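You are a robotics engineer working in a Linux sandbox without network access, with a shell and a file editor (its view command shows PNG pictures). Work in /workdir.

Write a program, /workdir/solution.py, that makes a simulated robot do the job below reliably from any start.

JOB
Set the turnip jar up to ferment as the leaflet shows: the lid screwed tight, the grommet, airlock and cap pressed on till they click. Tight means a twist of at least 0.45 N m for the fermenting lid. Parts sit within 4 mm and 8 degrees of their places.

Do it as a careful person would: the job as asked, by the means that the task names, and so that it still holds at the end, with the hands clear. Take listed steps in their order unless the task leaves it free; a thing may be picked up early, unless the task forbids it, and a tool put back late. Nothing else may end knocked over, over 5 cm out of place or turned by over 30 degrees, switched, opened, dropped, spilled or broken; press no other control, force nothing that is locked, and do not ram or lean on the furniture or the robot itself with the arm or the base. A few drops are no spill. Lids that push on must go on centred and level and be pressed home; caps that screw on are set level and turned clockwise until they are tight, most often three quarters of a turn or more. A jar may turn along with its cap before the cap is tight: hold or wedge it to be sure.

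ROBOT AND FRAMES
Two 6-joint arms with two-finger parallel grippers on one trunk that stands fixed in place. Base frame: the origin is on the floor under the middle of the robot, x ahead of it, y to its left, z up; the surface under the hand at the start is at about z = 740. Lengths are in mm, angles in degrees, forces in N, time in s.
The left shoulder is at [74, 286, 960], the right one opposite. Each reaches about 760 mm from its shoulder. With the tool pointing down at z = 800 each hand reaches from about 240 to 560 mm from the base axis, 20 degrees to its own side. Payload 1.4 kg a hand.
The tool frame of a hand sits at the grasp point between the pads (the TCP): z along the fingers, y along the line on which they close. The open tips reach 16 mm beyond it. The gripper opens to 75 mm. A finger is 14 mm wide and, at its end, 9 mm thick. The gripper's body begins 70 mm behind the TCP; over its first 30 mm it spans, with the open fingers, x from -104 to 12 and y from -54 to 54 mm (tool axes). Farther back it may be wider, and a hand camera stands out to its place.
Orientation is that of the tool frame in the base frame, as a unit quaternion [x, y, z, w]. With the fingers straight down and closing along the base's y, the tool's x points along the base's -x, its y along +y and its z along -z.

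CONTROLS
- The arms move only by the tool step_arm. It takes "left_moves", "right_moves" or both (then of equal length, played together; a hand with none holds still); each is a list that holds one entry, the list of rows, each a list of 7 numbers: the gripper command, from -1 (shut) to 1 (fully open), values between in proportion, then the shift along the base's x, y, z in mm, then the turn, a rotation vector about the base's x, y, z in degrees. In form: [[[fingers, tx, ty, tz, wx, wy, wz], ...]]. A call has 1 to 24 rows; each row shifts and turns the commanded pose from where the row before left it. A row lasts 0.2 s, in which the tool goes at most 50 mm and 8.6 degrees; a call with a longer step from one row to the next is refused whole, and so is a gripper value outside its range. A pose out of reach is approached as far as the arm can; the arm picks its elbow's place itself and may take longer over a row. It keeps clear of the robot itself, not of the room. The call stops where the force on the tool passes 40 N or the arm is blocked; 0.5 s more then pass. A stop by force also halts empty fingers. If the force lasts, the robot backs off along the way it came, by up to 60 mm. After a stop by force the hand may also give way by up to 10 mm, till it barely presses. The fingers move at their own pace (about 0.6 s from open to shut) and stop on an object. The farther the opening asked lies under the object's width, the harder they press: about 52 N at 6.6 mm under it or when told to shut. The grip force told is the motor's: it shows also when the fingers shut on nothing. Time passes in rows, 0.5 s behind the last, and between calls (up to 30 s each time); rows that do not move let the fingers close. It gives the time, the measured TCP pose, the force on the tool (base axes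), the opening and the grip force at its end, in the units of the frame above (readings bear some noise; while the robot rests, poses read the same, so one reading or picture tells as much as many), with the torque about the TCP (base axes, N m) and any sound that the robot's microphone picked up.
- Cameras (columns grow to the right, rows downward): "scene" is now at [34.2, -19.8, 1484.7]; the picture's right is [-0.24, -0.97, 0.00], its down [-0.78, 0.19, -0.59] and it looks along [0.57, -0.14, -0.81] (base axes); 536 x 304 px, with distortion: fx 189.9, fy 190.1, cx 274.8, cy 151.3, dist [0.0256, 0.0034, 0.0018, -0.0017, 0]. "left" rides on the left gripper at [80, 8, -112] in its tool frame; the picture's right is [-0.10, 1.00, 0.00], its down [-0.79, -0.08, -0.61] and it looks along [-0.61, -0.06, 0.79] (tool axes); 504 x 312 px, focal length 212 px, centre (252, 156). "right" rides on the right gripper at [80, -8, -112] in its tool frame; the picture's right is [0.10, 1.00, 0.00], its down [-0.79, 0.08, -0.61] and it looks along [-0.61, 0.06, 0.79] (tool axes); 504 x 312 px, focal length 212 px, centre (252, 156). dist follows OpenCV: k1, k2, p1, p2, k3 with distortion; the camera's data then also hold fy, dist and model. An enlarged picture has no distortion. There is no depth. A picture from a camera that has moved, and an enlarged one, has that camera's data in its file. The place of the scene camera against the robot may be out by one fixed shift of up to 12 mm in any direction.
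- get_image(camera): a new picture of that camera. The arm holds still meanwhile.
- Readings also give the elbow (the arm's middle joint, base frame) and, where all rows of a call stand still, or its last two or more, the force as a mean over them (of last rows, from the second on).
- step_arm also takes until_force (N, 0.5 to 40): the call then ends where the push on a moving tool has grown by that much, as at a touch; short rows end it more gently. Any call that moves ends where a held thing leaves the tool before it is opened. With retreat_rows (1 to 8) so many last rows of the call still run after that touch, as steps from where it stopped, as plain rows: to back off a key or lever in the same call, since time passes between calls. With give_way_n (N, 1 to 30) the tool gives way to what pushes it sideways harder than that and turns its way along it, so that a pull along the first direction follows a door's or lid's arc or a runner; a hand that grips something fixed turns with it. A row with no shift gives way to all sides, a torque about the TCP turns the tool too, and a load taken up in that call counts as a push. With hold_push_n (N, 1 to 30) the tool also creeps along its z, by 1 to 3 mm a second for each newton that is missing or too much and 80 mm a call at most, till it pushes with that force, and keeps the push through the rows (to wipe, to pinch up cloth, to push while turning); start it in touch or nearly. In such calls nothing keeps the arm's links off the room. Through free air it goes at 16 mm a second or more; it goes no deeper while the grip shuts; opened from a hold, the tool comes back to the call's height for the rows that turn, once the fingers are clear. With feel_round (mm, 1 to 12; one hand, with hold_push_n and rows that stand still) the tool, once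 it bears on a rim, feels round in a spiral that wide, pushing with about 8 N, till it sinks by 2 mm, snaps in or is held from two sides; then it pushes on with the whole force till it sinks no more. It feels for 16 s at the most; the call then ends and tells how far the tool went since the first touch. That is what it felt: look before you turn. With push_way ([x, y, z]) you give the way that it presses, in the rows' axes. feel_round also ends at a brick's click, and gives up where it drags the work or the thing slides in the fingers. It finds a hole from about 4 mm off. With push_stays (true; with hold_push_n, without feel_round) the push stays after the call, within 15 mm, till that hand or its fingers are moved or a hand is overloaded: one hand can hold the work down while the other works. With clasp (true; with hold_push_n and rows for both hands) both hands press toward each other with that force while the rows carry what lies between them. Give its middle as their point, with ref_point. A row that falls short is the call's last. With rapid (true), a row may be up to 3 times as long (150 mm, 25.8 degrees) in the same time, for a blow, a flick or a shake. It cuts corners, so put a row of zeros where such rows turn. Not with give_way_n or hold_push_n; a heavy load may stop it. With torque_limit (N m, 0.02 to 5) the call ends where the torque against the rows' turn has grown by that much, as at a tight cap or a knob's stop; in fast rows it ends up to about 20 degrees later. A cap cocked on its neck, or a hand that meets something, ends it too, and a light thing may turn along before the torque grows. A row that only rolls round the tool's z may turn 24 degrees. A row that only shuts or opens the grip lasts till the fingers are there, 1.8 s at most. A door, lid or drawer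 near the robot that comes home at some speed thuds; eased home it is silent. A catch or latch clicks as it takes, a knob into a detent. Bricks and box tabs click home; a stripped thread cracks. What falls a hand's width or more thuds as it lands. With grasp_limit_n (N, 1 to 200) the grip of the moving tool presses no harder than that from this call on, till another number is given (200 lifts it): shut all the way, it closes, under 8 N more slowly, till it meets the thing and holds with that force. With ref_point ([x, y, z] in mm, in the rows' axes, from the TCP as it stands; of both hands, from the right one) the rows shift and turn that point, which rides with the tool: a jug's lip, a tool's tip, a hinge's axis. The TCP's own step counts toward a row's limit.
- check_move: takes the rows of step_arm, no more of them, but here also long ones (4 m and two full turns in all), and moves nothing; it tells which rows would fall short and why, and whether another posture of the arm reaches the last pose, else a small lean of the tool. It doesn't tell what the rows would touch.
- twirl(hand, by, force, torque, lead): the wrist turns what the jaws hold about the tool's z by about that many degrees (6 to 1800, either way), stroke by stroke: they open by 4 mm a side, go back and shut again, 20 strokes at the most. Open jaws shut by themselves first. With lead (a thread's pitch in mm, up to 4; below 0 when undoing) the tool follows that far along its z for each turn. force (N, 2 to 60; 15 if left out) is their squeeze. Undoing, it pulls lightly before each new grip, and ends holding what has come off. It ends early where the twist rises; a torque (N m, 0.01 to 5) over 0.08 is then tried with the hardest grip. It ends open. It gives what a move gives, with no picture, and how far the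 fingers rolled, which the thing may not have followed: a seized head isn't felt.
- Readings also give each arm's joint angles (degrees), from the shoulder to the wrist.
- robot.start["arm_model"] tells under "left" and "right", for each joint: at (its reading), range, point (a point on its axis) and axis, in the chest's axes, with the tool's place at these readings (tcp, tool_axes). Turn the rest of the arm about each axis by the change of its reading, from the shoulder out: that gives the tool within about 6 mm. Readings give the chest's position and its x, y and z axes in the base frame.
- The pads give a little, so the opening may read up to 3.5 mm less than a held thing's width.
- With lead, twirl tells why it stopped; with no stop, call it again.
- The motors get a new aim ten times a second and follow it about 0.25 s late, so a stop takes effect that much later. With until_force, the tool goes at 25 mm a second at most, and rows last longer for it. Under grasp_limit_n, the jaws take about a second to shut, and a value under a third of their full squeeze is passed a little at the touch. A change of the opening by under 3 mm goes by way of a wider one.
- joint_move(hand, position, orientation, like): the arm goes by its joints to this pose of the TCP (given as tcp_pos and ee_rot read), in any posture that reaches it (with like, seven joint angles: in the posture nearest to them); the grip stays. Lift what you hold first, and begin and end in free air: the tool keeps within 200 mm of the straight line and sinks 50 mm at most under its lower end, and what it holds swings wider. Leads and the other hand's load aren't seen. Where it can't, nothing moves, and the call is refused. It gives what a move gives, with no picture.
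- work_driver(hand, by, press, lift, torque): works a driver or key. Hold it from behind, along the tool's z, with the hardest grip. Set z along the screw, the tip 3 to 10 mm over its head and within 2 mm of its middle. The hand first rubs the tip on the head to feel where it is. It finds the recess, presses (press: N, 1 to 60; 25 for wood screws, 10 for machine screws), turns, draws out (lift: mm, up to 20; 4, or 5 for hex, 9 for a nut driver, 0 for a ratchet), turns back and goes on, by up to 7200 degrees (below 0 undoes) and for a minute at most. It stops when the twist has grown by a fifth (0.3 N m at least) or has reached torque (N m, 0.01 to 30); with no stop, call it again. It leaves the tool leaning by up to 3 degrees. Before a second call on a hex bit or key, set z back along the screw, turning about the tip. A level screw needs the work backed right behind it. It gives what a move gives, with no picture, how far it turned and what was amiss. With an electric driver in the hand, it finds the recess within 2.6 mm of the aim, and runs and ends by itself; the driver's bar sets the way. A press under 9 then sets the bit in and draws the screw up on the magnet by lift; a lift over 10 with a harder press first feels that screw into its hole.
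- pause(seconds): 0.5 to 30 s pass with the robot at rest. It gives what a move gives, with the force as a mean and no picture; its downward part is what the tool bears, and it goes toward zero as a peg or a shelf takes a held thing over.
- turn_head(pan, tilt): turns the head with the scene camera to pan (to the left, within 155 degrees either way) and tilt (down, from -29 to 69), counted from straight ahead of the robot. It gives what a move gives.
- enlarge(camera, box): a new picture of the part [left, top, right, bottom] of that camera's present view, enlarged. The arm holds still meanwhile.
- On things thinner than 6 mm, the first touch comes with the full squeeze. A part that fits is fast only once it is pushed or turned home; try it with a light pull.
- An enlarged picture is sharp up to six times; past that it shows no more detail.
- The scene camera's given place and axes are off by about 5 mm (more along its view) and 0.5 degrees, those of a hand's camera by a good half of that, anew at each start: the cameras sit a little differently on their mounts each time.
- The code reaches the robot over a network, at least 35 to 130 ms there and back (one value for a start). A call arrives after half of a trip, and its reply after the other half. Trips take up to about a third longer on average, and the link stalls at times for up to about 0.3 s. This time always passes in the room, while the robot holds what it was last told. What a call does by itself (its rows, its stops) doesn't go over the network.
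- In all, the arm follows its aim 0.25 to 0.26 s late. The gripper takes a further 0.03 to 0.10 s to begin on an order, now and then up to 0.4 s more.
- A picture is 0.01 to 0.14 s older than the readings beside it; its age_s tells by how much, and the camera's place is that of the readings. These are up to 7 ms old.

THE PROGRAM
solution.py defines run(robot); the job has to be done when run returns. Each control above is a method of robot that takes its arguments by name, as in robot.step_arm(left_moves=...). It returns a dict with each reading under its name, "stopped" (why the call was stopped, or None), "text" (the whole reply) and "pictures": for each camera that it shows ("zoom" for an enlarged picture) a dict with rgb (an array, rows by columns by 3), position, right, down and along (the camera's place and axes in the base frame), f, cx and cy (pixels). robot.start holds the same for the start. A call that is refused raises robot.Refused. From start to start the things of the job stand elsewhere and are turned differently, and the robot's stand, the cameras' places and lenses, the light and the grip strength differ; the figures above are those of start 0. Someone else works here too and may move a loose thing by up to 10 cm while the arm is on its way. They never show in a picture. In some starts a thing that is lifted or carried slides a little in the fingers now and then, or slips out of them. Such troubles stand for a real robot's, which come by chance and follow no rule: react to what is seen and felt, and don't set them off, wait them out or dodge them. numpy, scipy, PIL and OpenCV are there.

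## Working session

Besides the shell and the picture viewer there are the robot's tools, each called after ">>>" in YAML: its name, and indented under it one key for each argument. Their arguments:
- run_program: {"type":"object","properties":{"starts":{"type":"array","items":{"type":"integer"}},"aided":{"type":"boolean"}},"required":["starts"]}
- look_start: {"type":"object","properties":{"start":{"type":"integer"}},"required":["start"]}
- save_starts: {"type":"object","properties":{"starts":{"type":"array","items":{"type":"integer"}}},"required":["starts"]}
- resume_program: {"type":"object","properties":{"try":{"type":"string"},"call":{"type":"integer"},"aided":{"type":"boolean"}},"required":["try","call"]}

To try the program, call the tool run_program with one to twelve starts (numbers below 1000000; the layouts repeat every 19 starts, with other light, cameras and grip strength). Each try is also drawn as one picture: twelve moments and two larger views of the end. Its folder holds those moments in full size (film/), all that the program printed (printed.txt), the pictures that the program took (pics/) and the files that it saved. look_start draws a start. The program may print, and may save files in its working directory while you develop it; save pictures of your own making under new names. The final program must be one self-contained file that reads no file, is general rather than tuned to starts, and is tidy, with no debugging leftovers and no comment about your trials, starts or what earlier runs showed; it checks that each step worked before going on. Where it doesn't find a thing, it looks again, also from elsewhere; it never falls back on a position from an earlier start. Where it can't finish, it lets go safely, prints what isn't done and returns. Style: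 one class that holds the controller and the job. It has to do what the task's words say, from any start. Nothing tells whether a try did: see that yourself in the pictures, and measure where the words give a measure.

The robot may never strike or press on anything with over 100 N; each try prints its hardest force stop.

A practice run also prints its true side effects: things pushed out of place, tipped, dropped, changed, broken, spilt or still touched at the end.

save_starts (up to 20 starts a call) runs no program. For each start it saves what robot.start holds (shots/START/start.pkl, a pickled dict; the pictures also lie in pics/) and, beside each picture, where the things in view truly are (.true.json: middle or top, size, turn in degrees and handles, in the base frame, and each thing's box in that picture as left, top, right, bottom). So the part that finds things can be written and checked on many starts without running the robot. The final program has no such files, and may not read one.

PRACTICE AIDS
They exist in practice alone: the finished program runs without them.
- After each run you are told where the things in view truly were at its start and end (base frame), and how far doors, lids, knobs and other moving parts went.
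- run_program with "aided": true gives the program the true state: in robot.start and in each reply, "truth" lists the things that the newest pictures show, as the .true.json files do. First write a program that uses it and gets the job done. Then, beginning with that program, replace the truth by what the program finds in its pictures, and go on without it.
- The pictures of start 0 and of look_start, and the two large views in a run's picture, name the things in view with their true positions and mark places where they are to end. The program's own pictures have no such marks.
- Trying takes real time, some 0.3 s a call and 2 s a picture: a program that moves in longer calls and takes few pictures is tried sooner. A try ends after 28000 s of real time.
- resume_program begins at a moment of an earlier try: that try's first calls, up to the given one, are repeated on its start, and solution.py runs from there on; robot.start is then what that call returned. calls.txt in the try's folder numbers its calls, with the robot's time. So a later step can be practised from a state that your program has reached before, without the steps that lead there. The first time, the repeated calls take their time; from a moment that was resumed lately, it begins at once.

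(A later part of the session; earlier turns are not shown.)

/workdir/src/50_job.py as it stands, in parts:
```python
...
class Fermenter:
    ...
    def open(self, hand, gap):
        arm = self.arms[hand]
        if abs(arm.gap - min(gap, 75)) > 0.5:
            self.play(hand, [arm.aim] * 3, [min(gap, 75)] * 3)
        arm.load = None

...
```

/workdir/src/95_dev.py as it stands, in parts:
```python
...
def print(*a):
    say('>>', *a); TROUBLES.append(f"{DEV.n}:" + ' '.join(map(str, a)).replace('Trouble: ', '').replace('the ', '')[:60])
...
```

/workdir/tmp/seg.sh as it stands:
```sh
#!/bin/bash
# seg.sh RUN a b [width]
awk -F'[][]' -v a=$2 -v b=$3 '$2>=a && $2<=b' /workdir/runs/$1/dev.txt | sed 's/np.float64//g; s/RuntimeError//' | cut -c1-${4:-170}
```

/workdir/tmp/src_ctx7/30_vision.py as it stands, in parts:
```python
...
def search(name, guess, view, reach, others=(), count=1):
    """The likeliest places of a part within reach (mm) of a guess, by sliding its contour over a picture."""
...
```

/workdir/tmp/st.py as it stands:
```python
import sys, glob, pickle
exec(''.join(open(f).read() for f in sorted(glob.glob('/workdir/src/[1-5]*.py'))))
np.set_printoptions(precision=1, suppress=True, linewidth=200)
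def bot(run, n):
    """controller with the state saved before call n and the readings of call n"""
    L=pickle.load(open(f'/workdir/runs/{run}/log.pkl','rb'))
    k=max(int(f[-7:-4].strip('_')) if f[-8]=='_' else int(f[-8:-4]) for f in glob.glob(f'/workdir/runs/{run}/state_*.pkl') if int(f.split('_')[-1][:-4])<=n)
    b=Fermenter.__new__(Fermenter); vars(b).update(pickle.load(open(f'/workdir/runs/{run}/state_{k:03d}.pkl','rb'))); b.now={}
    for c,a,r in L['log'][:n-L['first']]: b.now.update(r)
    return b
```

```bash
cd /workdir && sed -n 298,335p src/52_job.py; cat tmp/xlib.py; cat tmp/al.py; tmp/seg.sh 043_start37 330 420 200
```

```text
            self.relax(hand)
        else:
            self.ease(hand, at + stop * UP, axes, 2.5, within=1.2)
        self.open(hand, load.hold.width + (3.5 if name == 'weight' else 14))
        if name == 'weight':
            self.open(hand, load.hold.width - 18)
        if part.tips and self.snaps == self.placed.snaps:
            self.press_home(hand, name, axes, max(stop, 1.0))
        self.shift(hand, (meet - stop + 35) * UP, 0.3)
        self.confirm(hand)

    def sight_placed(self, hand):
        """See where the part that was let go over the jar has come to lie."""
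        name, meet, seat = self.placed.name, self.placed.meet, self.seat(self.placed.name)
        margin = 45.0 if self.placed.looks else 12.0
        view = self.look(hand, np.vstack([around(name, seat, margin), around(name, pose(seat.at + meet * UP), 4.0)]))
        self.refit(view, self.under(name), [(name, seat)])
        seat, others = self.seat(name), self.others()
        seat.at = seat.at + (name == 'lid') * PARTS[name].stop * UP
        seen, high = (fit(name, pose(seat.at + up * UP), view, others, 7.0, 6.0, (5.0, 5.0, 8.0))
                      for up in (0, 0.75 * meet))
        seen = high if high.score > max(seen.score + 0.1, 0.65) else seen
        if seen.score < 0.6:
            start, leans = search(name, seat, view, margin)[0], (15, 90) if SHAPES[name].radius < 20 else (15,)
            starts = [pose(start.at, turn(lean * level(way)) @ UP) for lean in leans for way in range(0, 360, 60)]
            other = best_fit(name, [start, *starts], view, others, 7.0, 8.0, enough=0.85)
            seen = other if other.score > 0.68 else seen
        self.placed.looks += 1
        return seen, seat

    def confirm(self, hand):
        """Count the part that was put on as fitted if it has clicked or, if it has no click, is seen in its place."""
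        placed, (seen, seat) = self.placed, self.sight_placed(hand)
        name, part, off = placed.name, PARTS[placed.name], seen.at - seat.at
        if not (part.tips and self.snaps > placed.snaps):
            if seen.score < 0.55 or seen.seen < 0.2:
                self.placed = placed if placed.looks < 3 else None
                raise RuntimeError(f'the {name} is not to be seen in its place')

def zs(b): return ' '.join('%s%.0f' % (n[0] + n[2], z) + ('/%d' % t if t > 1 else '') for n, z, t in stackz(b))
def rep(b, tag, hand=None, at=None):
    say(tag, zs(b), *( (b.tool(hand).at - at, b.now[hand + '_force'], b.now[hand + '_moment']) if hand else ()))
def push(b, hand, at, axes, force, rows=2, wiggle=0.5):
    posture = b.solve(hand, at, axes)
    before, n = zs(b), b.snaps * 2 - b.clicks
    path = b.pushing(hand, [posture] * rows, [force] * rows)
    if rows == 4: path = path + np.outer([wiggle, -wiggle, -wiggle, 0], SHAKE * b.friction(hand, posture))
    b.play(hand, path, bearing=True)
    if zs(b) != before or n != b.snaps * 2 - b.clicks: rep(b, 'F%.0f' % force, hand, at)
def to_mouth(b, name):
    hand = b.fetch(name)
    axes = b.plan_onward(hand).axes_there
    at, axes = b.bring_over(hand, axes, PARTS[name].meet)
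    return hand, at, axes
def tips_on(b, hand, name, seat, axes, gap, above):
    top = seat.at + SHAPES[name].height / 2 * UP
    at = top + 7 * UP - axes @ PAD
    b.ease(hand, at + (above + 8) * UP, axes, 2.5)
    b.open(hand, gap)
    b.ease(hand, at + (above + 2) * UP, axes, 2.0, within=1.5)
    b.play(hand, b.tremble(hand, b.line(hand, at, axes, 1.5), 3, 1.1))
    b.arms[hand].load = Data(name=name, at=PAD - 7 * UP @ axes, axis=UP @ axes)
    rep(b, 'tips on ' + name, hand, at)
    return at
def ramp_up(b, hand, at, axes, top, stop=True):
    s = b.snaps
    for f in range(1, top + 1):
        push(b, hand, at, axes, f)
        if stop and b.snaps > s: break
    say('== down from', f)
    for f in range(f - 3, -1, -3): push(b, hand, at, axes, f)
    b.relax(hand); b.arms[hand].load = None
    b.shift(hand, 25 * UP, 0.3)
    rep(b, 'off')
def set_on(b, name):
    hand, at, axes = to_mouth(b, name)
    b.enter(hand, at, axes, PARTS[name].meet)
    high = b.height_over(hand, at)
    rep(b, 'entered', hand, at)
    b.relax(hand)
    b.open(hand, PARTS[name].width + 14)
    rep(b, 'let go')
    return hand, axes, high
import glob,re,sys,numpy as np,collections
np.set_printoptions(precision=1,suppress=True)
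def err(l):
    m=re.search(r'err\[([^\]]*)\]',l); return np.array([float(x) for x in m[1].split()]) if m else None
out=collections.defaultdict(list)
for f in sorted(glob.glob('runs/0[3-9][0-9]_*/dev.txt')):
    if int(f[5:8])<int(sys.argv[1]): continue
    s=ld=rf=None; part=None
    for l in open(f):
        w=l.split()
        if len(w)<2: continue
        if w[1]=='---': part=w[4]
        if w[1]=='sight': s=err(l)
        if w[1]=='load': ld=err(l)
        if w[1]=='refit': rf=err(l); seen=w[3]; what=w[2]
        if w[1]=='enter' and s is not None and ld is not None and rf is not None:
            out[part].append((f[5:-8],np.linalg.norm((s-ld)[:2]),np.linalg.norm((rf-ld)[:2]),what,seen,w[2]))
for p,v in out.items():
    print(p,len(v),'sight rms %.1f refit rms %.1f'%tuple(np.sqrt(np.mean(np.square([x[1:3] for x in v]),0))))
    if p in sys.argv[2:]:
        for x in v: print('   %s %.1f %.1f %s %s %s'%x)
[331] grasp lid gap 51.2 [-1.2  0.7  0.1] [1.2, -0.5, 0.5]
[337] stroke left first-30 span30 tilt30 turned3 [0.67, 0.85] [('jar', 815.0, 67.0), ('lid', 895.0, 19.0)]
[339] --- step 5 grommet 696s cpu66
[347] inspect grommet sc0.85/1.00 [ 569.  -354.1  746.4] T61.0 err[ 3.  -5.1 -5.6] T61 y126
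[347] pick grommet hd0 right L11 a0 r0 tilt80 cost7.2 to hd-42 STOPOVER [ 440.5 -288.   759.3] [ 0.6 -0.6  0.5]
[351] inspect grommet sc0.90/1.00 [ 566.2 -355.5  749.9] T60.9 err[ 0.2 -6.5 -2.1] T61 y126
[355] grasp grommet gap 24.6 [1.3 0.1 2.1] [-3.6, 0.1, -0.9]
[357] load sc0.88/0.86 n1 gap 24.6 [12.5  0.2 15. ] phi80 [ 567.3 -355.3  790. ] T61.5 err[ 2.3 -7.3 -4. ] T62 y125
[357] onward right L11 a0 r0 tilt80 cost8.8 to hd-42 STOPOVER [ 440.5 -288.   759.3] [ 0.6 -0.6  0.5]
[359] load sc0.89/0.86 n1 gap 24.6 [12.2  0.7 15.2] phi80 [ 440.2 -290.2  788.9] T59.8 err[ 2.2 -5.2 -5.1] T60 y84
[363] --- step 5 grommet 802s cpu118
[369] inspect grommet sc0.88/1.00 [ 438.  -284.   758.3] T60.1 err[-1.  -3.  -1.7] T59 y80
[369] pick grommet hd-42 right L11 a0 r0 tilt45 cost-0.9 to hd40 
[373] inspect grommet sc0.92/1.00 [ 438.2 -284.7  758.4] T60.0 err[-0.8 -3.7 -1.6] T59 y80
[376] grasp grommet gap 25.1 [0.2 0.8 0.2] [-1.6, -0.4, 0.7]
[378] load sc0.94/0.83 n1 gap 25.1 [ 9.6  0.7 17.6] phi45 [ 436.8 -283.3  798.4] T60.1 err[-0.2 -5.3 -1.6] T59 y91
[378] onward right L11 a0 r0 tilt45 cost1.5 to hd40 
[380] sight lid sc0.84/1.00 [410.9 -35.7 893.3] T0.5 err[-0.1 -3.7 -1.7] T0 y19
[383] load sc0.91/0.82 n1 gap 24.8 [ 9.8  0.6 17.6] phi45 [410.2 -34.9 934. ] T0.4 err[ 2.2 -2.9 -1. ] T1 y-168
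[384] refit lid sc0.80/0.88 [412.4 -35.4 893.8] T0.9 err[ 1.4 -3.4 -1.2] T0 y19 
[386] enter True [0.6 0.  4.2] 10.5
[401] HEARD snap [2.0, 1.3, 6.9]
[402] press_home grommet high4.2 clicks 1 [('gro', 914.0, 0)]
[404] refit lid sc0.93/0.35 [412.8 -35.8 893.8] T0.8 err[ 1.8 -3.8 -1.2] T0 y19 
[404] confirm grommet sc0.91/0.76 off [ 1.   0.5 -1. ] [413.8 -35.3 911.4] T0.8 err[ 2.8 -3.3 -2.6] T0 y-165
[404] --- step 6 cup 885s cpu125
[410] inspect cup sc0.81/1.00 [267.2  19.  773.6] T0.0 err[-1.8 -1.  -0.4] T0 y116
[410] pick cup hd80 right L6 a0 r0 tilt30 cost-1.4 to hd40 
[414] inspect cup sc0.77/1.00 [268.3  18.9 773.9] T0.0 err[-0.7 -1.1 -0.1] T0 y116
[417] grasp cup gap 34.9 [-0.7 -1.7 -2. ] [-0.7, -0.3, -0.3]
[419] load sc0.87/0.59 n1 gap 34.8 [ 0.2  0.6 13.4] phi28 [270.2  23.  821. ] T2.6 err[-0.8 -1.   0. ] T2 y116
[419] onward right L6 a0 r0 tilt30 cost0.8 to hd40 
```

```bash
cd /workdir && tmp/seg.sh 043_start37 420 600 200; python tmp/al.py 31 cap; grep -h "enter\|lean" runs/04[0-3]_*/dev.txt | grep -B3 " 9.0$" | grep "enter.* 9.0$" | head -30
```

```text
[421] sight lid sc0.85/0.84 [412.5 -36.8 893.6] T1.3 err[ 1.5 -4.8 -1.4] T0 y19
[424] load sc0.81/0.60 n1 gap 34.8 [ 0.1  0.5 13.2] phi30 [411.9 -37.7 965.8] T2.5 err[ 2.9 -5.7 -1.2] T2 y77
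[425] refit lid sc0.83/0.82 [412.4 -37.3 893.8] T1.0 err[ 1.4 -5.3 -1.2] T0 y19 
[427] enter True [ 0.4 -0.2  8.9] 19.0
[439] HEARD snap [-0.4, -1.7, 2.3]
[440] press_home cup high8.9 clicks 2 [('gro', 914.0, 0), ('cup', 940.0, 0)]
[442] refit lid sc0.73/0.41 [411.2 -35.8 893.8] T1.0 err[ 0.2 -3.8 -1.2] T0 y19 
[442] confirm cup sc0.78/0.99 off [ 1.1 -0.2 -1.5] [412.2 -36.  937.3] T0.8 err[ 1.2 -4.  -2.7] T0 y76
[442] --- step 7 bell 962s cpu130
[447] vantage left [536.9  31.6 880. ]
[448] hollow 0.16 end [-0.  0.  1.] at 44
[448] inspect bell sc0.96/1.00 [560.9 -16.6 756.7] T0.0 err[-1.1 -3.6 -0.3] T0 y-115
[450] inspect bell sc0.96/1.00 [560.3 -16.5 757. ] T0.0 err[-1.7 -3.5 -0. ] T0 y-115
[450] pick bell hd-50 left L13 a0 r0 tilt35 cost-1.4 to hd-40 
[454] inspect bell sc0.95/1.00 [559.3 -15.6 756.8] T0.0 err[-2.7 -2.6 -0.2] T0 y-115
[457] grasp bell gap 19.9 [0.1 0.8 2.1] [-1.4, 1.6, 0.2]
[459] load sc0.98/0.71 n1 gap 19.9 [ 9.6 -0.3 21. ] phi34 [559.5 -15.8 797.4] T1.1 err[-1.5 -2.8  0.4] T0 y-116
[459] onward left L13 a0 r0 tilt35 cost0.5 to hd-40 
[461] sight lid sc0.87/0.91 [410.3 -35.2 896.9] T0.9 err[-0.7 -3.2  1.9] T0 y19
[464] load sc0.99/0.71 n1 gap 19.9 [ 9.8 -0.2 20.8] phi34 [408.6 -34.4 999.7] T0.7 err[ 1.6 -2.4  1.7] T2 y-106
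[465] refit cup sc0.79/0.87 [411.2 -34.8 940.7] T1.4 err[ 0.2 -2.8  0.7] T0 y76 
[471] refit cup sc0.80/0.81 [412.6 -34.2 940.2] T1.2 err[ 1.6 -2.2  0.2] T0 y76 
[471] confirm bell sc0.80/1.00 off [-0.1 -2.6 -0.3] [412.5 -36.5 951.4] T1.1 err[ 2.5 -2.5  0.4] T0 y-106
[471] --- step 8 cap 1025s cpu135
[477] inspect cap sc0.74/1.00 [ 260.7 -258.   746.3] T178.6 err[-2.3 -5.  -0.7] T0 y-38
[477] pick cap hd70 right L2 a0 r0 tilt-135 cost28.5 to hd-128 STOPOVER [ 448.5 -288.   769. ] [0. 1. 0.]
[481] inspect cap sc0.66/1.00 [ 260.9 -261.2  747.6] T179.1 err[-2.1 -8.2  0.6] T0 y-38
[485] grasp cap gap 40.8 [-1.3  1.8  3.2] [-1.7, -0.9, 6.4]
[487] load sc0.71/0.78 n1 gap 40.8 [2.9 0.5 9.1] phi-134 [ 268.  -265.7  789.6] T176.7 err[-2.  -7.7  0.6] T3 y-37
[487] onward right L2 a0 r0 tilt-130 cost18.0 to hd-90 STOPOVER [ 448.5 -288.   769. ] [0. 1. 0.]
[490] load sc0.61/0.80 n6 gap 40.8 [ 1.9  1.6 12. ] phi-132 [ 449.2 -288.6  793.1] T88.0 err[ 0.2 -7.6  0.1] T89 y-180
[494] --- step 8 cap 1092s cpu148
[501] inspect cap sc0.72/1.00 [ 440.9 -291.1  768. ] T90.4 err[-4.1 -7.1 -1. ] T90 y-180
[501] pick cap hd-90 right L2 a0 r0 tilt55 cost1.2 to hd40 
[506] inspect cap sc0.91/1.00 [ 444.6 -291.1  768.9] T90.6 err[-0.4 -7.1 -0.1] T90 y-180
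[511] grasp cap gap 40.6 [-1.6  0.3 -0.2] [-0.8, -0.3, -0.1]
[513] load sc0.97/0.74 n1 gap 40.6 [ 2.5  1.1 10.1] phi55 [ 446.6 -291.7  812.5] T90.6 err[-0.4 -7.7 -0.5] T90 y-180
[513] onward right L2 a0 r0 tilt55 cost1.1 to hd40 
[516] sight lid sc0.84/0.79 [411.7 -34.4 894.4] T0.9 err[ 0.7 -2.4 -0.6] T0 y19
[519] load sc0.91/0.73 n1 gap 40.6 [ 2.5  0.5 10.6] phi55 [414.4 -34.7 984.9] T1.6 err[ 3.4 -5.7  0.9] T2 y-52
[520] refit cup sc0.52/0.88 [414.7 -36.6 938.3] T0.7 err[ 3.7 -4.6 -1.7] T0 y76 
[522] HEARD pop [-2.0, -1.3, 1.4]
[523]   lean 1.3 2.5 [-3.  -1.3 -5.1] [-1.4, -1.3, -1.1] [411.8 -38.3 976. ] T1.3 err[ 2.8 -4.3 -0. ] T1 y-52
[524]   lean 1.3 4.5 [-0.7  0.4 -0.4] [-0.5, -0.2, 1.3] [414.3 -36.5 974.6] T0.9 err[ 2.3 -4.5 -0.4] T0 y-52
[524] enter True [-0.7  0.4  4.1] 9.0
[530] HEARD snap [0.2, -0.9, 0.5]
[531] press_home cap high4.1 clicks 2 [('gro', 915.0, 0), ('cup', 941.0, 0), ('cap', 975.0, 0)]
[533] refit cup sc1.00/0.10 [413.4 -36.3 938.2] T0.5 err[ 2.4 -4.3 -2.8] T0 y75 
[533] confirm cap sc0.92/1.00 off [-0.9  0.5  4.1] [414.1 -36.4 974.7] T0.6 err[ 3.1 -4.4 -0.3] T0 y-52
[538] >> Not done: a joint of the airlock, which has sprung open
[538] END cpu153
follower 25 sight rms 3.2 refit rms 2.3
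weight 46 sight rms 2.5 refit rms 1.3
gasket 28 sight rms 2.6 refit rms 1.5
lid 25 sight rms 2.2 refit rms 1.9
grommet 24 sight rms 2.2 refit rms 1.1
cup 25 sight rms 2.2 refit rms 1.4
cap 23 sight rms 2.7 refit rms 1.1
   031_start14 1.9 1.0 cup sc0.75/0.77 True
   031_start18 3.2 0.9 cup sc0.75/0.70 True
   031_start18 1.1 2.2 cup sc0.71/0.81 True
   031_start9 2.9 1.1 cup sc0.90/0.51 True
   035_start4 4.7 1.1 cup sc0.79/0.75 True
   035_start9 2.2 0.8 cup sc0.77/0.77 True
   036_start38 2.3 0.8 cup sc0.73/0.92 True
   036_start46 3.7 2.2 cup sc0.70/0.78 True
   036_start47 1.9 0.7 cup sc0.77/0.77 True
   036_start55 0.2 0.6 cup sc0.79/0.74 True
   036_start55 1.8 1.2 cup sc0.77/0.81 True
   042_start20 2.2 0.9 cup sc0.76/0.72 True
   042_start21 3.2 0.1 cup sc0.75/0.70 True
   042_start22 2.5 0.4 cup sc0.76/0.68 True
   042_start24 4.0 1.3 cup sc0.79/0.76 True
   043_start26 1.8 0.1 cup sc0.82/0.71 True
   043_start29 2.7 1.5 cup sc0.80/0.73 True
   043_start30 3.1 1.0 cup sc0.73/0.78 True
   043_start31 0.5 0.5 cup sc0.80/0.67 True
   043_start32 2.0 0.8 cup sc0.80/0.76 True
   043_start34 1.9 1.0 cup sc0.78/0.76 True
   043_start35 1.3 0.2 cup sc0.73/0.66 True
   043_start37 4.3 1.1 cup sc0.52/0.88 True
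None 1 sight rms 1.6 refit rms 0.8
[529] enter True [-0.3 -0.2  4.1] 9.0
[445] enter True [-0.1  0.4  0. ] 9.0
[466] enter True [-0.8 -0.5  2.5] 9.0
[547] enter True [-0.2  0.2  2.1] 9.0
[483] enter True [-0.1  0.2  2.7] 9.0
[535] enter True [-0.2 -0.4  1.2] 9.0
[495] enter True [0.3 1.  1.5] 9.0
[477] enter True [ 0.8 -0.1  2.7] 9.0
[490] enter True [ 0.6 -0.3  2.3] 9.0
[717] enter True [ 0.8 -0.5  3.7] 9.0
[476] enter True [0.3 0.1 2.2] 9.0
[499] enter True [ 0.6 -0.7  4.1] 9.0
[524] enter True [-0.7  0.4  4.1] 9.0
```

```bash
cd /workdir && ls -t tmp/*.py | head -5; tail -45 solution.py | cut -c1-200 | grep -v "^RESUME"; ls -d runs/044*; tmp/seg.sh $(ls -d runs/044* | head -1 | cut -d/ -f2) 0 999 160 | tail -60
```

```text
tmp/hs.py
tmp/xs.py
tmp/ps.py
tmp/e2.py
tmp/al2.py
    DEV.out = open('dev.txt', 'w')
    DEV.bot = b = Fermenter(robot)
    if RESUME:
        DEV.n = RESUME[0]
        vars(b).update(pickle.loads(zlib.decompress(base64.b64decode(RESUME[1]))))
        for h in SIDES:
            vars(b).setdefault('placed', None)
            b.play(h, b.tremble(h, b.arms[h].aim[None])); off = b.joints(h) - b.arms[h].aim
            if abs(off).max() > 1: say('RESYNC', h, off)
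            b.arms[h].aim = b.joints(h)
    try:
        globals().get('experiment', Fermenter.work)(b)
    except Exception:
        builtins.print(traceback.format_exc()[-900:])
    finally:
        say('END cpu%.0f' % (time.process_time() - DEV.t0))
        builtins.print(' | '.join(TROUBLES)[-400:])
        pickle.dump(dict(log=LOG, views=VIEWS, first=RESUME[0] if RESUME else 0), open('log.pkl', 'wb'))
def experiment(b):
    for hand, heading, tilt, at in (('right', 40, 50, [411, -37, 992]), ('left', -30, 30, [560, 20, 992])):
        b.park(OTHER[hand])
        axes = tool(heading, tilt); at = np.array(at, float) + [0, 0, 60]
        b.travel(hand, b.solve(hand, at, axes))
        rad, tan = level(heading), level(heading + 90)
        def err(): e = b.tool(hand).at - at; return np.array([e @ rad, e @ tan, e[2]])
        for k in range(5):
            b.ease(hand, at, axes, 2.0); say('X ease', err())
        arm = b.arms[hand]
        for j, step in ((1, 0.2), (0, 0.05), (2, 0.1)):
            for way in (1, -1):
                q = b.joints(hand); arm0 = q.copy(); e0 = err(); out = []
                band = b.friction(hand, q)[j]
                for k in range(9):
                    aim = arm0.copy(); aim[j] += way * (0.75 * band + k * step)
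                    b.play(hand, np.array([aim]))
                    out.append(b.joints(hand)[j] - q[j])
                say('X joint', j, 'band%.2f' % band, np.round(np.array(out) * 100).astype(int), err() - e0)
                b.play(hand, np.array([b.joints(hand)]))
        for k in range(2):
          for way in (1, -1):
            q = b.joints(hand); e0 = err(); band = b.friction(hand, q)[1]
            path = q + np.outer(way * (band + np.linspace(0, 1.5, 9)), np.eye(6)[1])
            b.play(hand, path); say('X slide', way, b.joints(hand) - q, err() - e0)
            b.play(hand, np.array([b.joints(hand)]))
runs/044_start37
[58] X ease [ 1.  -0.3  1.2]
[59] X ease [-0.1  0.7 -0.8]
[60] X ease [ 0.7 -0.1  0.9]
[61] X ease [-0.3  0.7  1.4]
[62] X ease [-1.1 -0.5 -0.5]
[71] X joint 1 band1.41 [  9  18  20 115 117 115 123 139 173] [  2.7   0.4 -12. ]
[81] X joint 1 band1.41 [ -1  -5  -5 -19 -19 -49 -50 -81 -79] [-0.9 -0.6  6.9]
[91] X joint 0 band0.47 [18 17 19 21 22 22 24 35 36] [0.4 3.  0.5]
[101] X joint 0 band0.47 [-13 -13 -15 -15 -18 -19 -20 -22 -23] [ 0.5 -1.6  0.7]
[111] X joint 2 band1.26 [-9  7  7 10 14 47 50 54 57] [-1.4  0.9 -4.1]
[121] X joint 2 band1.26 [ -21  -28  -35  -28  -77  -90  -94  -97 -102] [ 3.2 -0.   7.7]
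[123] X slide 1 [ 0.1  1.8 -0.1  0.1 -0.  -0.1] [  2.6   0.4 -13. ]
[125] X slide -1 [ 0.  -1.9  0.2 -0.3 -0.   0. ] [-2.5  0.4 13.4]
[127] X slide 1 [ 0.   1.8 -0.2  0.2  0.1 -0. ] [  2.5  -0.3 -12.9]
[129] X slide -1 [-0.1 -1.8  0.1 -0.1 -0.1  0. ] [-2.6  0.  13.3]
[131] END cpu0
```

```bash
cd /workdir && cat > tmp/cz.py <<'E'
import glob,re,sys,pickle,numpy as np
np.set_printoptions(precision=1,suppress=True)
def err(l):
    m=re.search(r'err\[([^\]]*)\]',l); return np.array([float(x) for x in m[1].split()]) if m else None
for f in sorted(glob.glob('runs/0[3-9][0-9]_*/dev.txt')):
    if int(f[5:8])<35: continue
    part=None; ld=rf=None; le=[]
    for l in open(f):
        w=l.split()
        if len(w)<2: continue
        if w[1]=='---': part=w[4]; le=[]
        if part!='cap': continue
        if w[1]=='load': ld=err(l); ldl=l
        if w[1]=='refit': rf=err(l)
        if w[1]=='onward': tilt=w[6]
        if w[1]=='lean': le.append(re.findall(r'\[[^\]]*\]',l)[1])
        if w[1]=='HEARD': le.append(w[2])
        if w[1]=='enter' and ld is not None:
            print(f[5:-8],tilt,'ld',ld,'rf',rf,'rel',ld-rf,l.strip().split('enter')[1],le)
E
python tmp/cz.py
```

```text
035_start4 tilt40 ld [ 0.9 -9.6  0.8] rf [-0.2 -9.9  0.9] rel [ 1.1  0.3 -0.1]  True [-1.4  0.4 -0.5] 9.0 ['[-1.4  0.4 -5.8]']
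035_start9 tilt45 ld [ 4.5 -6.7  3.5] rf [ 4.3 -5.9  2.9] rel [ 0.2 -0.8  0.6]  True [-0.2 -0.5  1.7] 9.0 []
036_start38 tilt45 ld [ 5.4  0.5 -0.2] rf [ 5.3  1.3 -1.4] rel [ 0.1 -0.8  1.2]  True [0.6 0.5 2.3] 9.0 []
036_start46 tilt50 ld [ 1.4 -3.8  0.7] rf [ 3.  -2.3  0.1] rel [-1.6 -1.5  0.6]  True [-2.9 -1.   1. ] 9.0 ['pop', '[-2.9 -1.  -6.1]']
036_start47 tilt45 ld [ 3.9 -5.6  1.4] rf [ 3.2 -5.7  1.7] rel [ 0.7  0.1 -0.3]  True [-0.4  0.6  1.1] 9.0 []
036_start55 tilt25 ld [ 3.1 -1.4 -0.2] rf [ 2.6 -1.  -0.2] rel [ 0.5 -0.4  0. ]  True [0.2 0.6 0.9] 9.0 ['[ 0.2  0.6 -5.1]']
036_start55 tilt40 ld [5.1 2.7 2.2] rf [5.9 1.8 0.2] rel [-0.8  0.9  2. ]  True [-1.4  1.5  2.6] 9.0 ['[-1.4  1.5 -7.7]']
042_start20 tilt40 ld [ 3.  -0.9  2.5] rf [ 2.6 -0.1  3.7] rel [ 0.4 -0.8 -1.2]  True [-0.1  0.4  0. ] 9.0 ['[-0.1  0.4 -4.6]']
042_start21 tilt35 ld [2.9 1.4 1.3] rf [ 3.   1.5 -0.6] rel [-0.1 -0.1  1.9]  True [-0.8 -0.5  2.5] 9.0 []
042_start22 tilt35 ld [ 2.2 -3.6  1.6] rf [ 2.  -3.3  0.2] rel [ 0.2 -0.3  1.4]  True [-0.2  0.2  2.1] 9.0 ['[-0.2  0.2 -5.1]']
042_start24 tilt35 ld [ 1.9 -6.7  2.7] rf [ 0.8 -6.1  3. ] rel [ 1.1 -0.6 -0.3]  True [-0.1  0.2  2.7] 9.0 []
043_start26 tilt40 ld [ 1.1 -3.5  1.1] rf [ 1.2 -3.4  1.3] rel [-0.1 -0.1 -0.2]  True [-0.2 -0.4  1.2] 9.0 []
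043_start29 tilt20 ld [ 1.   4.  -2.5] rf [-0.5  3.9 -2.9] rel [1.5 0.1 0.4]  True [0.3 1.  1.5] 9.0 []
043_start30 tilt40 ld [1.6 1.4 1.8] rf [0.7 1.8 0.5] rel [ 0.9 -0.4  1.3]  True [ 0.8 -0.1  2.7] 9.0 []
043_start31 tilt30 ld [ 4.1 -3.4  1. ] rf [ 3.7 -3.1  0.9] rel [ 0.4 -0.3  0.1]  True [ 0.6 -0.3  2.3] 9.0 []
043_start32 tilt35 ld [0.8 2.8 0.4] rf [-0.   2.9  1.3] rel [ 0.8 -0.1 -0.9]  True [ 0.8 -0.5  3.7] 9.0 []
043_start34 tilt25 ld [ 2.4 -0.1 -0.6] rf [ 1.6 -0.7 -1.5] rel [0.8 0.6 0.9]  True [0.3 0.1 2.2] 9.0 []
043_start35 tilt35 ld [3.7 8.1 0.6] rf [3.7 8.3 0.1] rel [ 0.  -0.2  0.5]  True [ 0.6 -0.7  4.1] 9.0 []
043_start37 tilt55 ld [ 3.4 -5.7  0.9] rf [ 3.7 -4.6 -1.7] rel [-0.3 -1.1  2.6]  True [-0.7  0.4  4.1] 9.0 ['pop', '[-3.  -1.3 -5.1]', '[-0.7  0.4 -0.4]']
```

```bash
cd /workdir && cat tmp/ps.py; python tmp/ps.py 042; python tmp/ps.py 043
```

```text
exec(open('tmp/st.py').read())
import glob,re
for run in sorted(glob.glob('runs/'+sys.argv[1]+'_*')):
    try: P=pickle.load(open(run+'/log.pkl','rb'))
    except Exception: continue
    L=P['log']; txt=open(run+'/dev.txt').read()
    for m in re.finditer(r'\[(\d+)\] press_home (\w+)',txt):
        n=int(m[1]); name=m[2]
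        # go back to start of pressing
        k=n; seq=[]
        while True:
            c,kw,r=L[k-1-P['first']]
            h='left' if 'left_moves' in kw else 'right'
            if c!='step_arm' or abs(r[h+'_finger_gap']-PARTS[name].tips)>3: break
            t=[x for x in r.get('truth') or [] if x['name'].split()[-1]==name]
            rows=len(kw[h+'_moves'][0])
            seq.append(('%.0f'%r[h+'_force'][2] if rows==2 else '('+str(rows)+')')+('/%d'%t[0]['tilt'] if t and t[0]['tilt']>0 and rows==2 else '')+('*' if r.get('heard') else ''))
            ax=Rotation.from_quat(r[h+'_ee_rot']).as_matrix()
            k-=1
        if seq: print(run[5:],name,'t%.0f'%angle(ax[:,2],-UP),' '.join(seq[::-1][2:]))
042_start20 cup t48 (10) 3/1 2/1 4/1 2* (3)
042_start21 grommet t30 (11) (12) (12) 1 1/1 4/1 2/1 3/2 6/1* (3)
042_start21 cup t33 (12) (12) 2/1 5/1 3/1 5* (3)
042_start22 grommet t39 (11) (7) 1 0 2 4/2 4/3 5/3 6* (3)
042_start22 cup t38 (12) 1 1 3 4/1* (3)
042_start24 grommet t36 (11) (9) -0 0 -0 2/1 3/1 4/2 4/3 5/3 5* (3)
042_start24 cup t36 (16) -1 2 1 3 3* (3)
043_start26 cup t38 (14) 1 4 2/1 5/1 4* (3)
043_start26 cap t41 (12) (3)
043_start29 grommet t35 (7) 1 1 2 3/1 4/1 5/2 6* (3)
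043_start29 cup t34 (11) (14)* (3)
043_start29 cap t24 (6)* (3)
043_start30 grommet t37 (9) 1 1 0/1 3/1 3/1 5* (3)
043_start30 cup t40 (11) 2 4 5 5/1 7/1* (3)
043_start30 cap t44 (7)* (3)
043_start31 grommet t29 (7) 2 1 3 4 4/1 6* (3)
043_start31 cup t33 (13) 0 4 2 4* (3)
043_start31 cap t30 (6) 2 2 3 6 7 (10) (10) (10) (10)* (3)
043_start32 grommet t31 (11) (12) -0 0 1 2/1 3/1 4/1 3/3 5* (3)
043_start32 cup t39 (12) (11) (22)* (3)
043_start32 cap t38 (12) (11) (10)* (3)
043_start34 grommet t45 (8) 2 2 4 4 6/1 5* (3)
043_start34 cup t31 (14) 1 1 1 1 4/1 6* (3)
043_start34 cap t26 (8) 0 2 2 0 2 (10) (10) (10) (10)* (3)
043_start35 grommet t31 (7) 2 1 1 3/1 5/1 3* (3)
043_start35 cup t39 (11) (15) -1 0 0/1 5* (3)
043_start35 cap t32 (9) 5 3 3 4 8 (10) (10) (10) (10)* (3)
043_start37 grommet t44 (10) (9) 0 1 2/1 4/1 4/1 4/2 5/3 7* (3)
043_start37 cup t29 (12) 1 1 3 5 2* (3)
043_start37 cap t55 (10)* (3)
```

```bash
cd /workdir && sed -e "s/part!='cap'/part!=sys.argv[1]/" -e "s/le.append(re.findall(r'\\\\\[\[^\\\\\]\]\*\\\\\]',l)\[1\])/le.append(w[2]+re.findall(r'\\\\[[^\\\\]]*\\\\]',l)[1])/" tmp/cz.py > tmp/cz2.py && sed -i "s/print(f\[5:-8\],tilt,'ld',ld,'rf',rf,'rel',ld-rf,l.strip().split('enter')\[1\],le)/print(f[5:-8],tilt,'rel',ld-rf,l.strip().split('enter')[1],le); le=[]/" tmp/cz2.py && python tmp/cz2.py cup; python tmp/cz2.py grommet
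```

```text
035_start0 tilt45 rel [ 0.6 -1.9  0.6]  True [ 0.2 -2.   6. ] 19.0 ['3.0[  0.2  -2.  -11.6]']
035_start4 tilt40 rel [ 1.5 -0.2 -0.3]  True [ 1.5 -0.  11.7] 19.0 []
035_start9 tilt30 rel [ 0.6 -0.6  0.1]  True [ 0.3 -0.7 10.2] 19.0 []
036_start38 tilt45 rel [ 0.7 -0.2 -0.6]  True [ 1.4 -0.5  9.1] 19.0 []
036_start46 tilt50 rel [-0.2  0.3  0.5]  True [-0.5 -0.1  7.9] 19.0 []
036_start47 tilt30 rel [ 1.  -0.6 -0.8]  True [ 1.3  0.6 11.4] 19.0 []
036_start55 tilt30 rel [ 0.8 -0.4 -0.7]  True [ 0.2 -0.9  8.7] 19.0 ['3.0[ 0.2 -0.9 -7. ]']
042_start20 tilt45 rel [ 0.9 -1.   0.5]  True [ 0.5 -0.5  6.6] 19.0 ['2.0[ 0.5 -0.5 -7. ]']
042_start21 tilt35 rel [ 1.5 -0.4 -0.7]  True [ 0.8  0.8 10.2] 19.0 ['2.0[ 0.8  0.8 -3.8]']
042_start22 tilt40 rel [ 1.4 -0.6 -0.1]  True [ 1.  -0.9  7.8] 19.0 ['2.0[ 1.  -0.9 -8.9]']
042_start24 tilt30 rel [ 1.6 -0.2  0.1]  True [ 0.1 -0.4 11.9] 19.0 []
043_start26 tilt40 rel [ 0.9  0.2 -0.1]  False [-0.6  0.1 17.1] 19.0 ['2.0[-0.8 -0.   0.8]', '2.0[-0.6  0.1  1. ]']
043_start26 tilt40 rel [ 1.  -0.7 -0.4]  True [-0.1 -0.1 11.2] 19.0 []
043_start29 tilt30 rel [ 2.  -0.1 -0.1]  False [-1.3 -0.6 16.5] 19.0 ['2.0[-1.6 -0.6  0.9]', '2.0[-1.3 -0.6  0.8]']
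043_start29 tilt30 rel [ 1.8  0.4 -0.8]  True [-0.4  0.6 10.8] 19.0 []
043_start30 tilt40 rel [ 1.6  0.4 -0.5]  True [0.3 1.6 8.2] 19.0 []
043_start31 tilt35 rel [ 0.8 -0.3 -0.2]  True [-0.3 -0.1  8. ] 19.0 []
043_start32 tilt35 rel [ 0.5 -0.2 -0.1]  True [ 1.  -1.3 14.4] 19.0 []
043_start34 tilt30 rel [ 1.6  0.7 -0.8]  True [ 1.3  0.5 10.6] 19.0 []
043_start35 tilt40 rel [ 0.4 -0.3 -0.8]  False [-0.5 -0.9 17. ] 19.0 ['2.0[-1.2 -0.3  0.8]', '2.0[-0.5 -0.9  1.2]']
043_start35 tilt40 rel [ 0.2  0.2 -0.5]  True [ 0.9 -0.3 13.9] 19.0 []
043_start37 tilt30 rel [ 1.5 -0.4  0. ]  True [ 0.4 -0.2  8.9] 19.0 []
035_start0 tilt40 rel [1.3 0.2 0.1]  True [0.5 0.1 1.2] 10.5 []
035_start4 tilt35 rel [ 1.5  0.1 -0.9]  True [ 0.3  0.3 -0.4] 10.5 ['snap']
035_start9 tilt55 rel [0.3 0.  0.4]  True [0.2 0.5 3.8] 10.5 []
036_start38 tilt50 rel [ 0.3 -1.1 -0.2]  True [ 0.2 -0.7  3. ] 10.5 []
036_start46 tilt50 rel [1.7 0.2 0.2]  True [ 0.3 -1.   0.9] 10.5 []
036_start47 tilt35 rel [ 0.2 -0.5 -0.8]  False [0.1 1.4 8.8] 10.5 ['3.0[0.3 1.2 0.6]', '3.0[0.1 1.4 0.9]']
036_start47 tilt35 rel [ 0.1 -0.4 -0.4]  True [-0.1  0.6  5.1] 10.5 []
036_start55 tilt35 rel [0.  0.1 0.1]  True [-0.4  0.4  5.7] 10.5 []
042_start20 tilt30 rel [ 0.7 -0.4 -0.9]  True [-0.6 -1.2 -1.2] 10.5 ['snap', '3.0[-0.6 -1.2 -6.5]']
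042_start21 tilt30 rel [ 0.4 -0.5 -0.3]  True [ 0.6 -0.1  5.9] 10.5 []
042_start22 tilt40 rel [ 0.5 -0.3 -0.5]  True [-0.1 -0.8  1. ] 10.5 []
042_start24 tilt30 rel [ 1.  -0.4 -0.7]  True [-0.  -0.2  3.9] 10.5 []
043_start26 tilt35 rel [ 0.4  0.  -0.5]  True [ 0.  -0.4 -1.1] 10.5 ['snap', '3.0[ 0.  -0.4 -6.8]']
043_start29 tilt30 rel [ 1.1 -0.1 -0.4]  True [-0.8  0.2  1.1] 10.5 []
043_start30 tilt35 rel [ 1.1 -0.2 -0.6]  True [0.7 0.1 1.2] 10.5 []
043_start31 tilt30 rel [ 2.   1.  -2.1]  False [-1.6 -0.6  7.3] 10.5 ['3.0[-1.6 -0.4  0.5]', '3.0[-1.6 -0.6  0.9]']
043_start31 tilt30 rel [-0.1 -0.4  0. ]  True [-0.4  1.   0.8] 10.5 []
043_start32 tilt30 rel [ 0.6 -0.3 -1. ]  True [1.1 0.6 5.6] 10.5 []
043_start34 tilt40 rel [ 0.6  0.3 -0.4]  True [0.6 1.2 1.7] 10.5 []
043_start35 tilt35 rel [ 0.  -0.4 -0.3]  True [0.5 0.2 0.3] 10.5 ['3.0[ 0.5  0.2 -7.1]']
043_start37 tilt45 rel [0.8 0.5 0.2]  True [0.6 0.  4.2] 10.5 []
```

```bash
cd /workdir && cat tmp/hs.py; cat tmp/st.py; ls runs/043_start32/pics | head -20; ls runs/043_start32/pics | wc -l; grep -n "survey\|stroke\|hold\|handle" runs/043_start32/dev.txt | cut -c1-200 | sed 's/np.float64//g' | head -50
```

```text
exec(open('tmp/st.py').read())
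import re
from PIL import Image
for run in sys.argv[1:]:
    run=run.split('/')[-1]
    P=pickle.load(open(f'runs/{run}/log.pkl','rb')); L=P['log']; out=[]; last=None
    for m in re.finditer(r'\[(\d+)\] survey .*jar \[([^\]]*)\] (\S+)',open(f'runs/{run}/dev.txt').read()):
        n=int(m[1])
        if n<45: continue
        try: B=bot(run,n+1)
        except Exception: continue
        if not B.jar: continue
        base=B.base_of('scene'); pics=[]
        for k in range(n-7,n+1):
            p=dict(L[k-1][2]['pictures']['zoom']); p['rgb']=np.array(Image.open(glob.glob(f'runs/{run}/pics/{k:03d}_*.png')[0]).convert('RGB'))
            p['position']=base.at+np.array(p['position'])-B.cameras['scene'].home
            pics.append(dict(p,**{key:base.axes@np.array(p[key]) for key in ('right','down','along')}))
        top=top_view(pics,B.cameras['scene'].colour)
        jar=pose(np.array([float(x) for x in m[2].split()]))
        t=[x for x in L[n-1][2].get('truth') or [] if x['name']=='turnip jar']
        if not t: continue
        true=wrap(t[0]['yaw']+180)
        if last==(round(true/10),len(B.fitted)>4): continue
        last=(round(true/10),len(B.fitted)>4)
        h,s=find_handle(top,jar)
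        out.append('%s%.0f:e%.0f s%.3f'%('L' if len(B.fitted)>4 else '',wrap(true-heading_of(jar.at-top.eye)),wrap(h-true),s))
    print(run,' | '.join(out))
import sys, glob, pickle
exec(''.join(open(f).read() for f in sorted(glob.glob('/workdir/src/[1-5]*.py'))))
np.set_printoptions(precision=1, suppress=True, linewidth=200)
def bot(run, n):
    """controller with the state saved before call n and the readings of call n"""
    L=pickle.load(open(f'/workdir/runs/{run}/log.pkl','rb'))
    k=max(int(f[-7:-4].strip('_')) if f[-8]=='_' else int(f[-8:-4]) for f in glob.glob(f'/workdir/runs/{run}/state_*.pkl') if int(f.split('_')[-1][:-4])<=n)
    b=Fermenter.__new__(Fermenter); vars(b).update(pickle.load(open(f'/workdir/runs/{run}/state_{k:03d}.pkl','rb'))); b.now={}
    for c,a,r in L['log'][:n-L['first']]: b.now.update(r)
    return b
000_left.json
000_left.png
000_right.json
000_right.png
000_scene.json
000_scene.png
005_scene.json
005_scene.png
006_zoom.json
006_zoom.png
007_zoom.json
007_zoom.png
008_zoom.json
008_zoom.png
009_zoom.json
009_zoom.png
010_zoom.json
010_zoom.png
011_zoom.json
011_zoom.png
492
2:[12] survey fol wei wei gas lid gro cup bel jar [486.2   2.8 815. ] 89.0
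5:[53] survey fol wei wei gas lid gro cup bel jar [482.8  10.5 815. ] 88.0
65:[180] survey gas lid gro cup bel cap jar [485.4  10.4 814.9] 90.0
71:[198] survey gas lid gro cup bel cap jar [485.8   8.5 814.6] 91.0
107:[281] stroke left first30 span110 tilt40 turned109 [0.19, 0.14, 0.12, 0.14, 0.12] [('jar', 815.0, -90.0), ('lid', 900.0, 178.0)]
110:[296] stroke left first30 span110 tilt40 turned108 [0.18, 0.2, 0.17, 0.2, 0.18] [('jar', 815.0, -90.0), ('lid', 899.0, 71.0)]
113:[313] stroke left first30 span110 tilt40 turned108 [0.2, 0.22, 0.15, 0.15, 0.16] [('jar', 815.0, -90.0), ('lid', 897.0, -36.0)]
116:[329] stroke left first30 span110 tilt40 turned108 [0.19, 0.21, 0.16, 0.16, 0.14] [('jar', 815.0, -90.0), ('lid', 896.0, -144.0)]
119:[346] stroke left first30 span110 tilt40 turned108 [0.15, 0.19, 0.16, 0.17, 0.15] [('jar', 815.0, -90.0), ('lid', 895.0, 109.0)]
122:[359] stroke left first30 span110 tilt40 turned70 [0.32, 0.34, 0.49] [('jar', 815.0, -151.0), ('lid', 895.0, 39.0)]
125:[370] survey gro cup bel cap jar [486.8  13.6 814.2] 91.0
126:[370] hold {'cost': 1.2, 'hand': 'left', 'by': 0.0, 'aslant': 10.0, 'tilt': 60.0}
127:[374] RAISE hold_handle RuntimeError('the fingers shut to 0.3 mm, not on 12') sc0.00/0.00
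130:[387] survey gro cup bel cap jar [486.8  13.6 814.2] 91.0
131:[387] hold {'cost': 2.0, 'hand': 'left', 'by': 0.0, 'aslant': -10.0, 'tilt': 40.0}
132:[391] RAISE hold_handle RuntimeError('the fingers shut to 0.0 mm, not on 12') sc0.00/0.00
135:[404] survey gro cup bel cap jar [486.8  13.6 814.2] 91.0
136:[404] hold {'cost': 3.1, 'hand': 'left', 'by': 0.0, 'aslant': 30.0, 'tilt': 60.0}
137:[408] RAISE hold_handle RuntimeError('the fingers shut to 0.1 mm, not on 12') sc0.00/0.00
140:[421] survey gro cup bel cap jar [486.8  13.6 814.2] 91.0
141:[421] hold {'cost': 3.2, 'hand': 'left', 'by': 0.0, 'aslant': 10.0, 'tilt': 40.0}
142:[425] RAISE hold_handle RuntimeError('the fingers shut to 0.1 mm, not on 12') sc0.00/0.00
145:[438] survey gro cup bel cap jar [486.8  13.6 814.2] 91.0
146:[438] hold {'cost': 3.3, 'hand': 'left', 'by': 0.0, 'aslant': -10.0, 'tilt': 60.0}
147:[442] RAISE hold_handle RuntimeError('the fingers shut to 0.0 mm, not on 12') sc0.00/0.00
150:[455] survey gro cup bel cap jar [486.8  13.6 814.2] 91.0
151:[455] hold {'cost': 5.2, 'hand': 'left', 'by': 0.0, 'aslant': -20.0, 'tilt': 40.0}
152:[459] RAISE hold_handle RuntimeError('the fingers shut to 0.0 mm, not on 12') sc0.00/0.00
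155:[472] survey gro cup bel cap jar [486.8  13.6 814.2] 91.0
156:[472] hold {'cost': 5.6, 'hand': 'left', 'by': 0.0, 'aslant': 40.0, 'tilt': 70.0}
157:[477] RAISE hold_handle RuntimeError('the fingers shut to 0.0 mm, not on 12') sc0.00/0.00
160:[491] survey gro cup bel cap jar [486.8  13.6 814.2] 91.0
161:[491] hold {'cost': 5.9, 'hand': 'right', 'by': 220.0, 'aslant': -10.0, 'tilt': 60.0}
164:[504] stroke left first30 span110 tilt40 turned108 [0.31, 0.17, 0.28] [('jar', 815.0, 97.0), ('lid', 895.0, -73.0)]
167:[515] survey gro cup bel cap jar [494.4  13.4 815.2] 276.0
168:[515] hold {'cost': 1.3, 'hand': 'right', 'by': 0.0, 'aslant': -10.0, 'tilt': 60.0}
169:[519] handle gap 12.1 [('jar', 815.0, 97.0), ('lid', 895.0, -73.0)]
172:[533] stroke left first-20 span30 tilt30 turned3 [0.77, 0.89] [('jar', 815.0, 94.0), ('lid', 895.0, -75.0)]
231:[696] survey cap jar [494.6  16.5 815.1] 267.0
```

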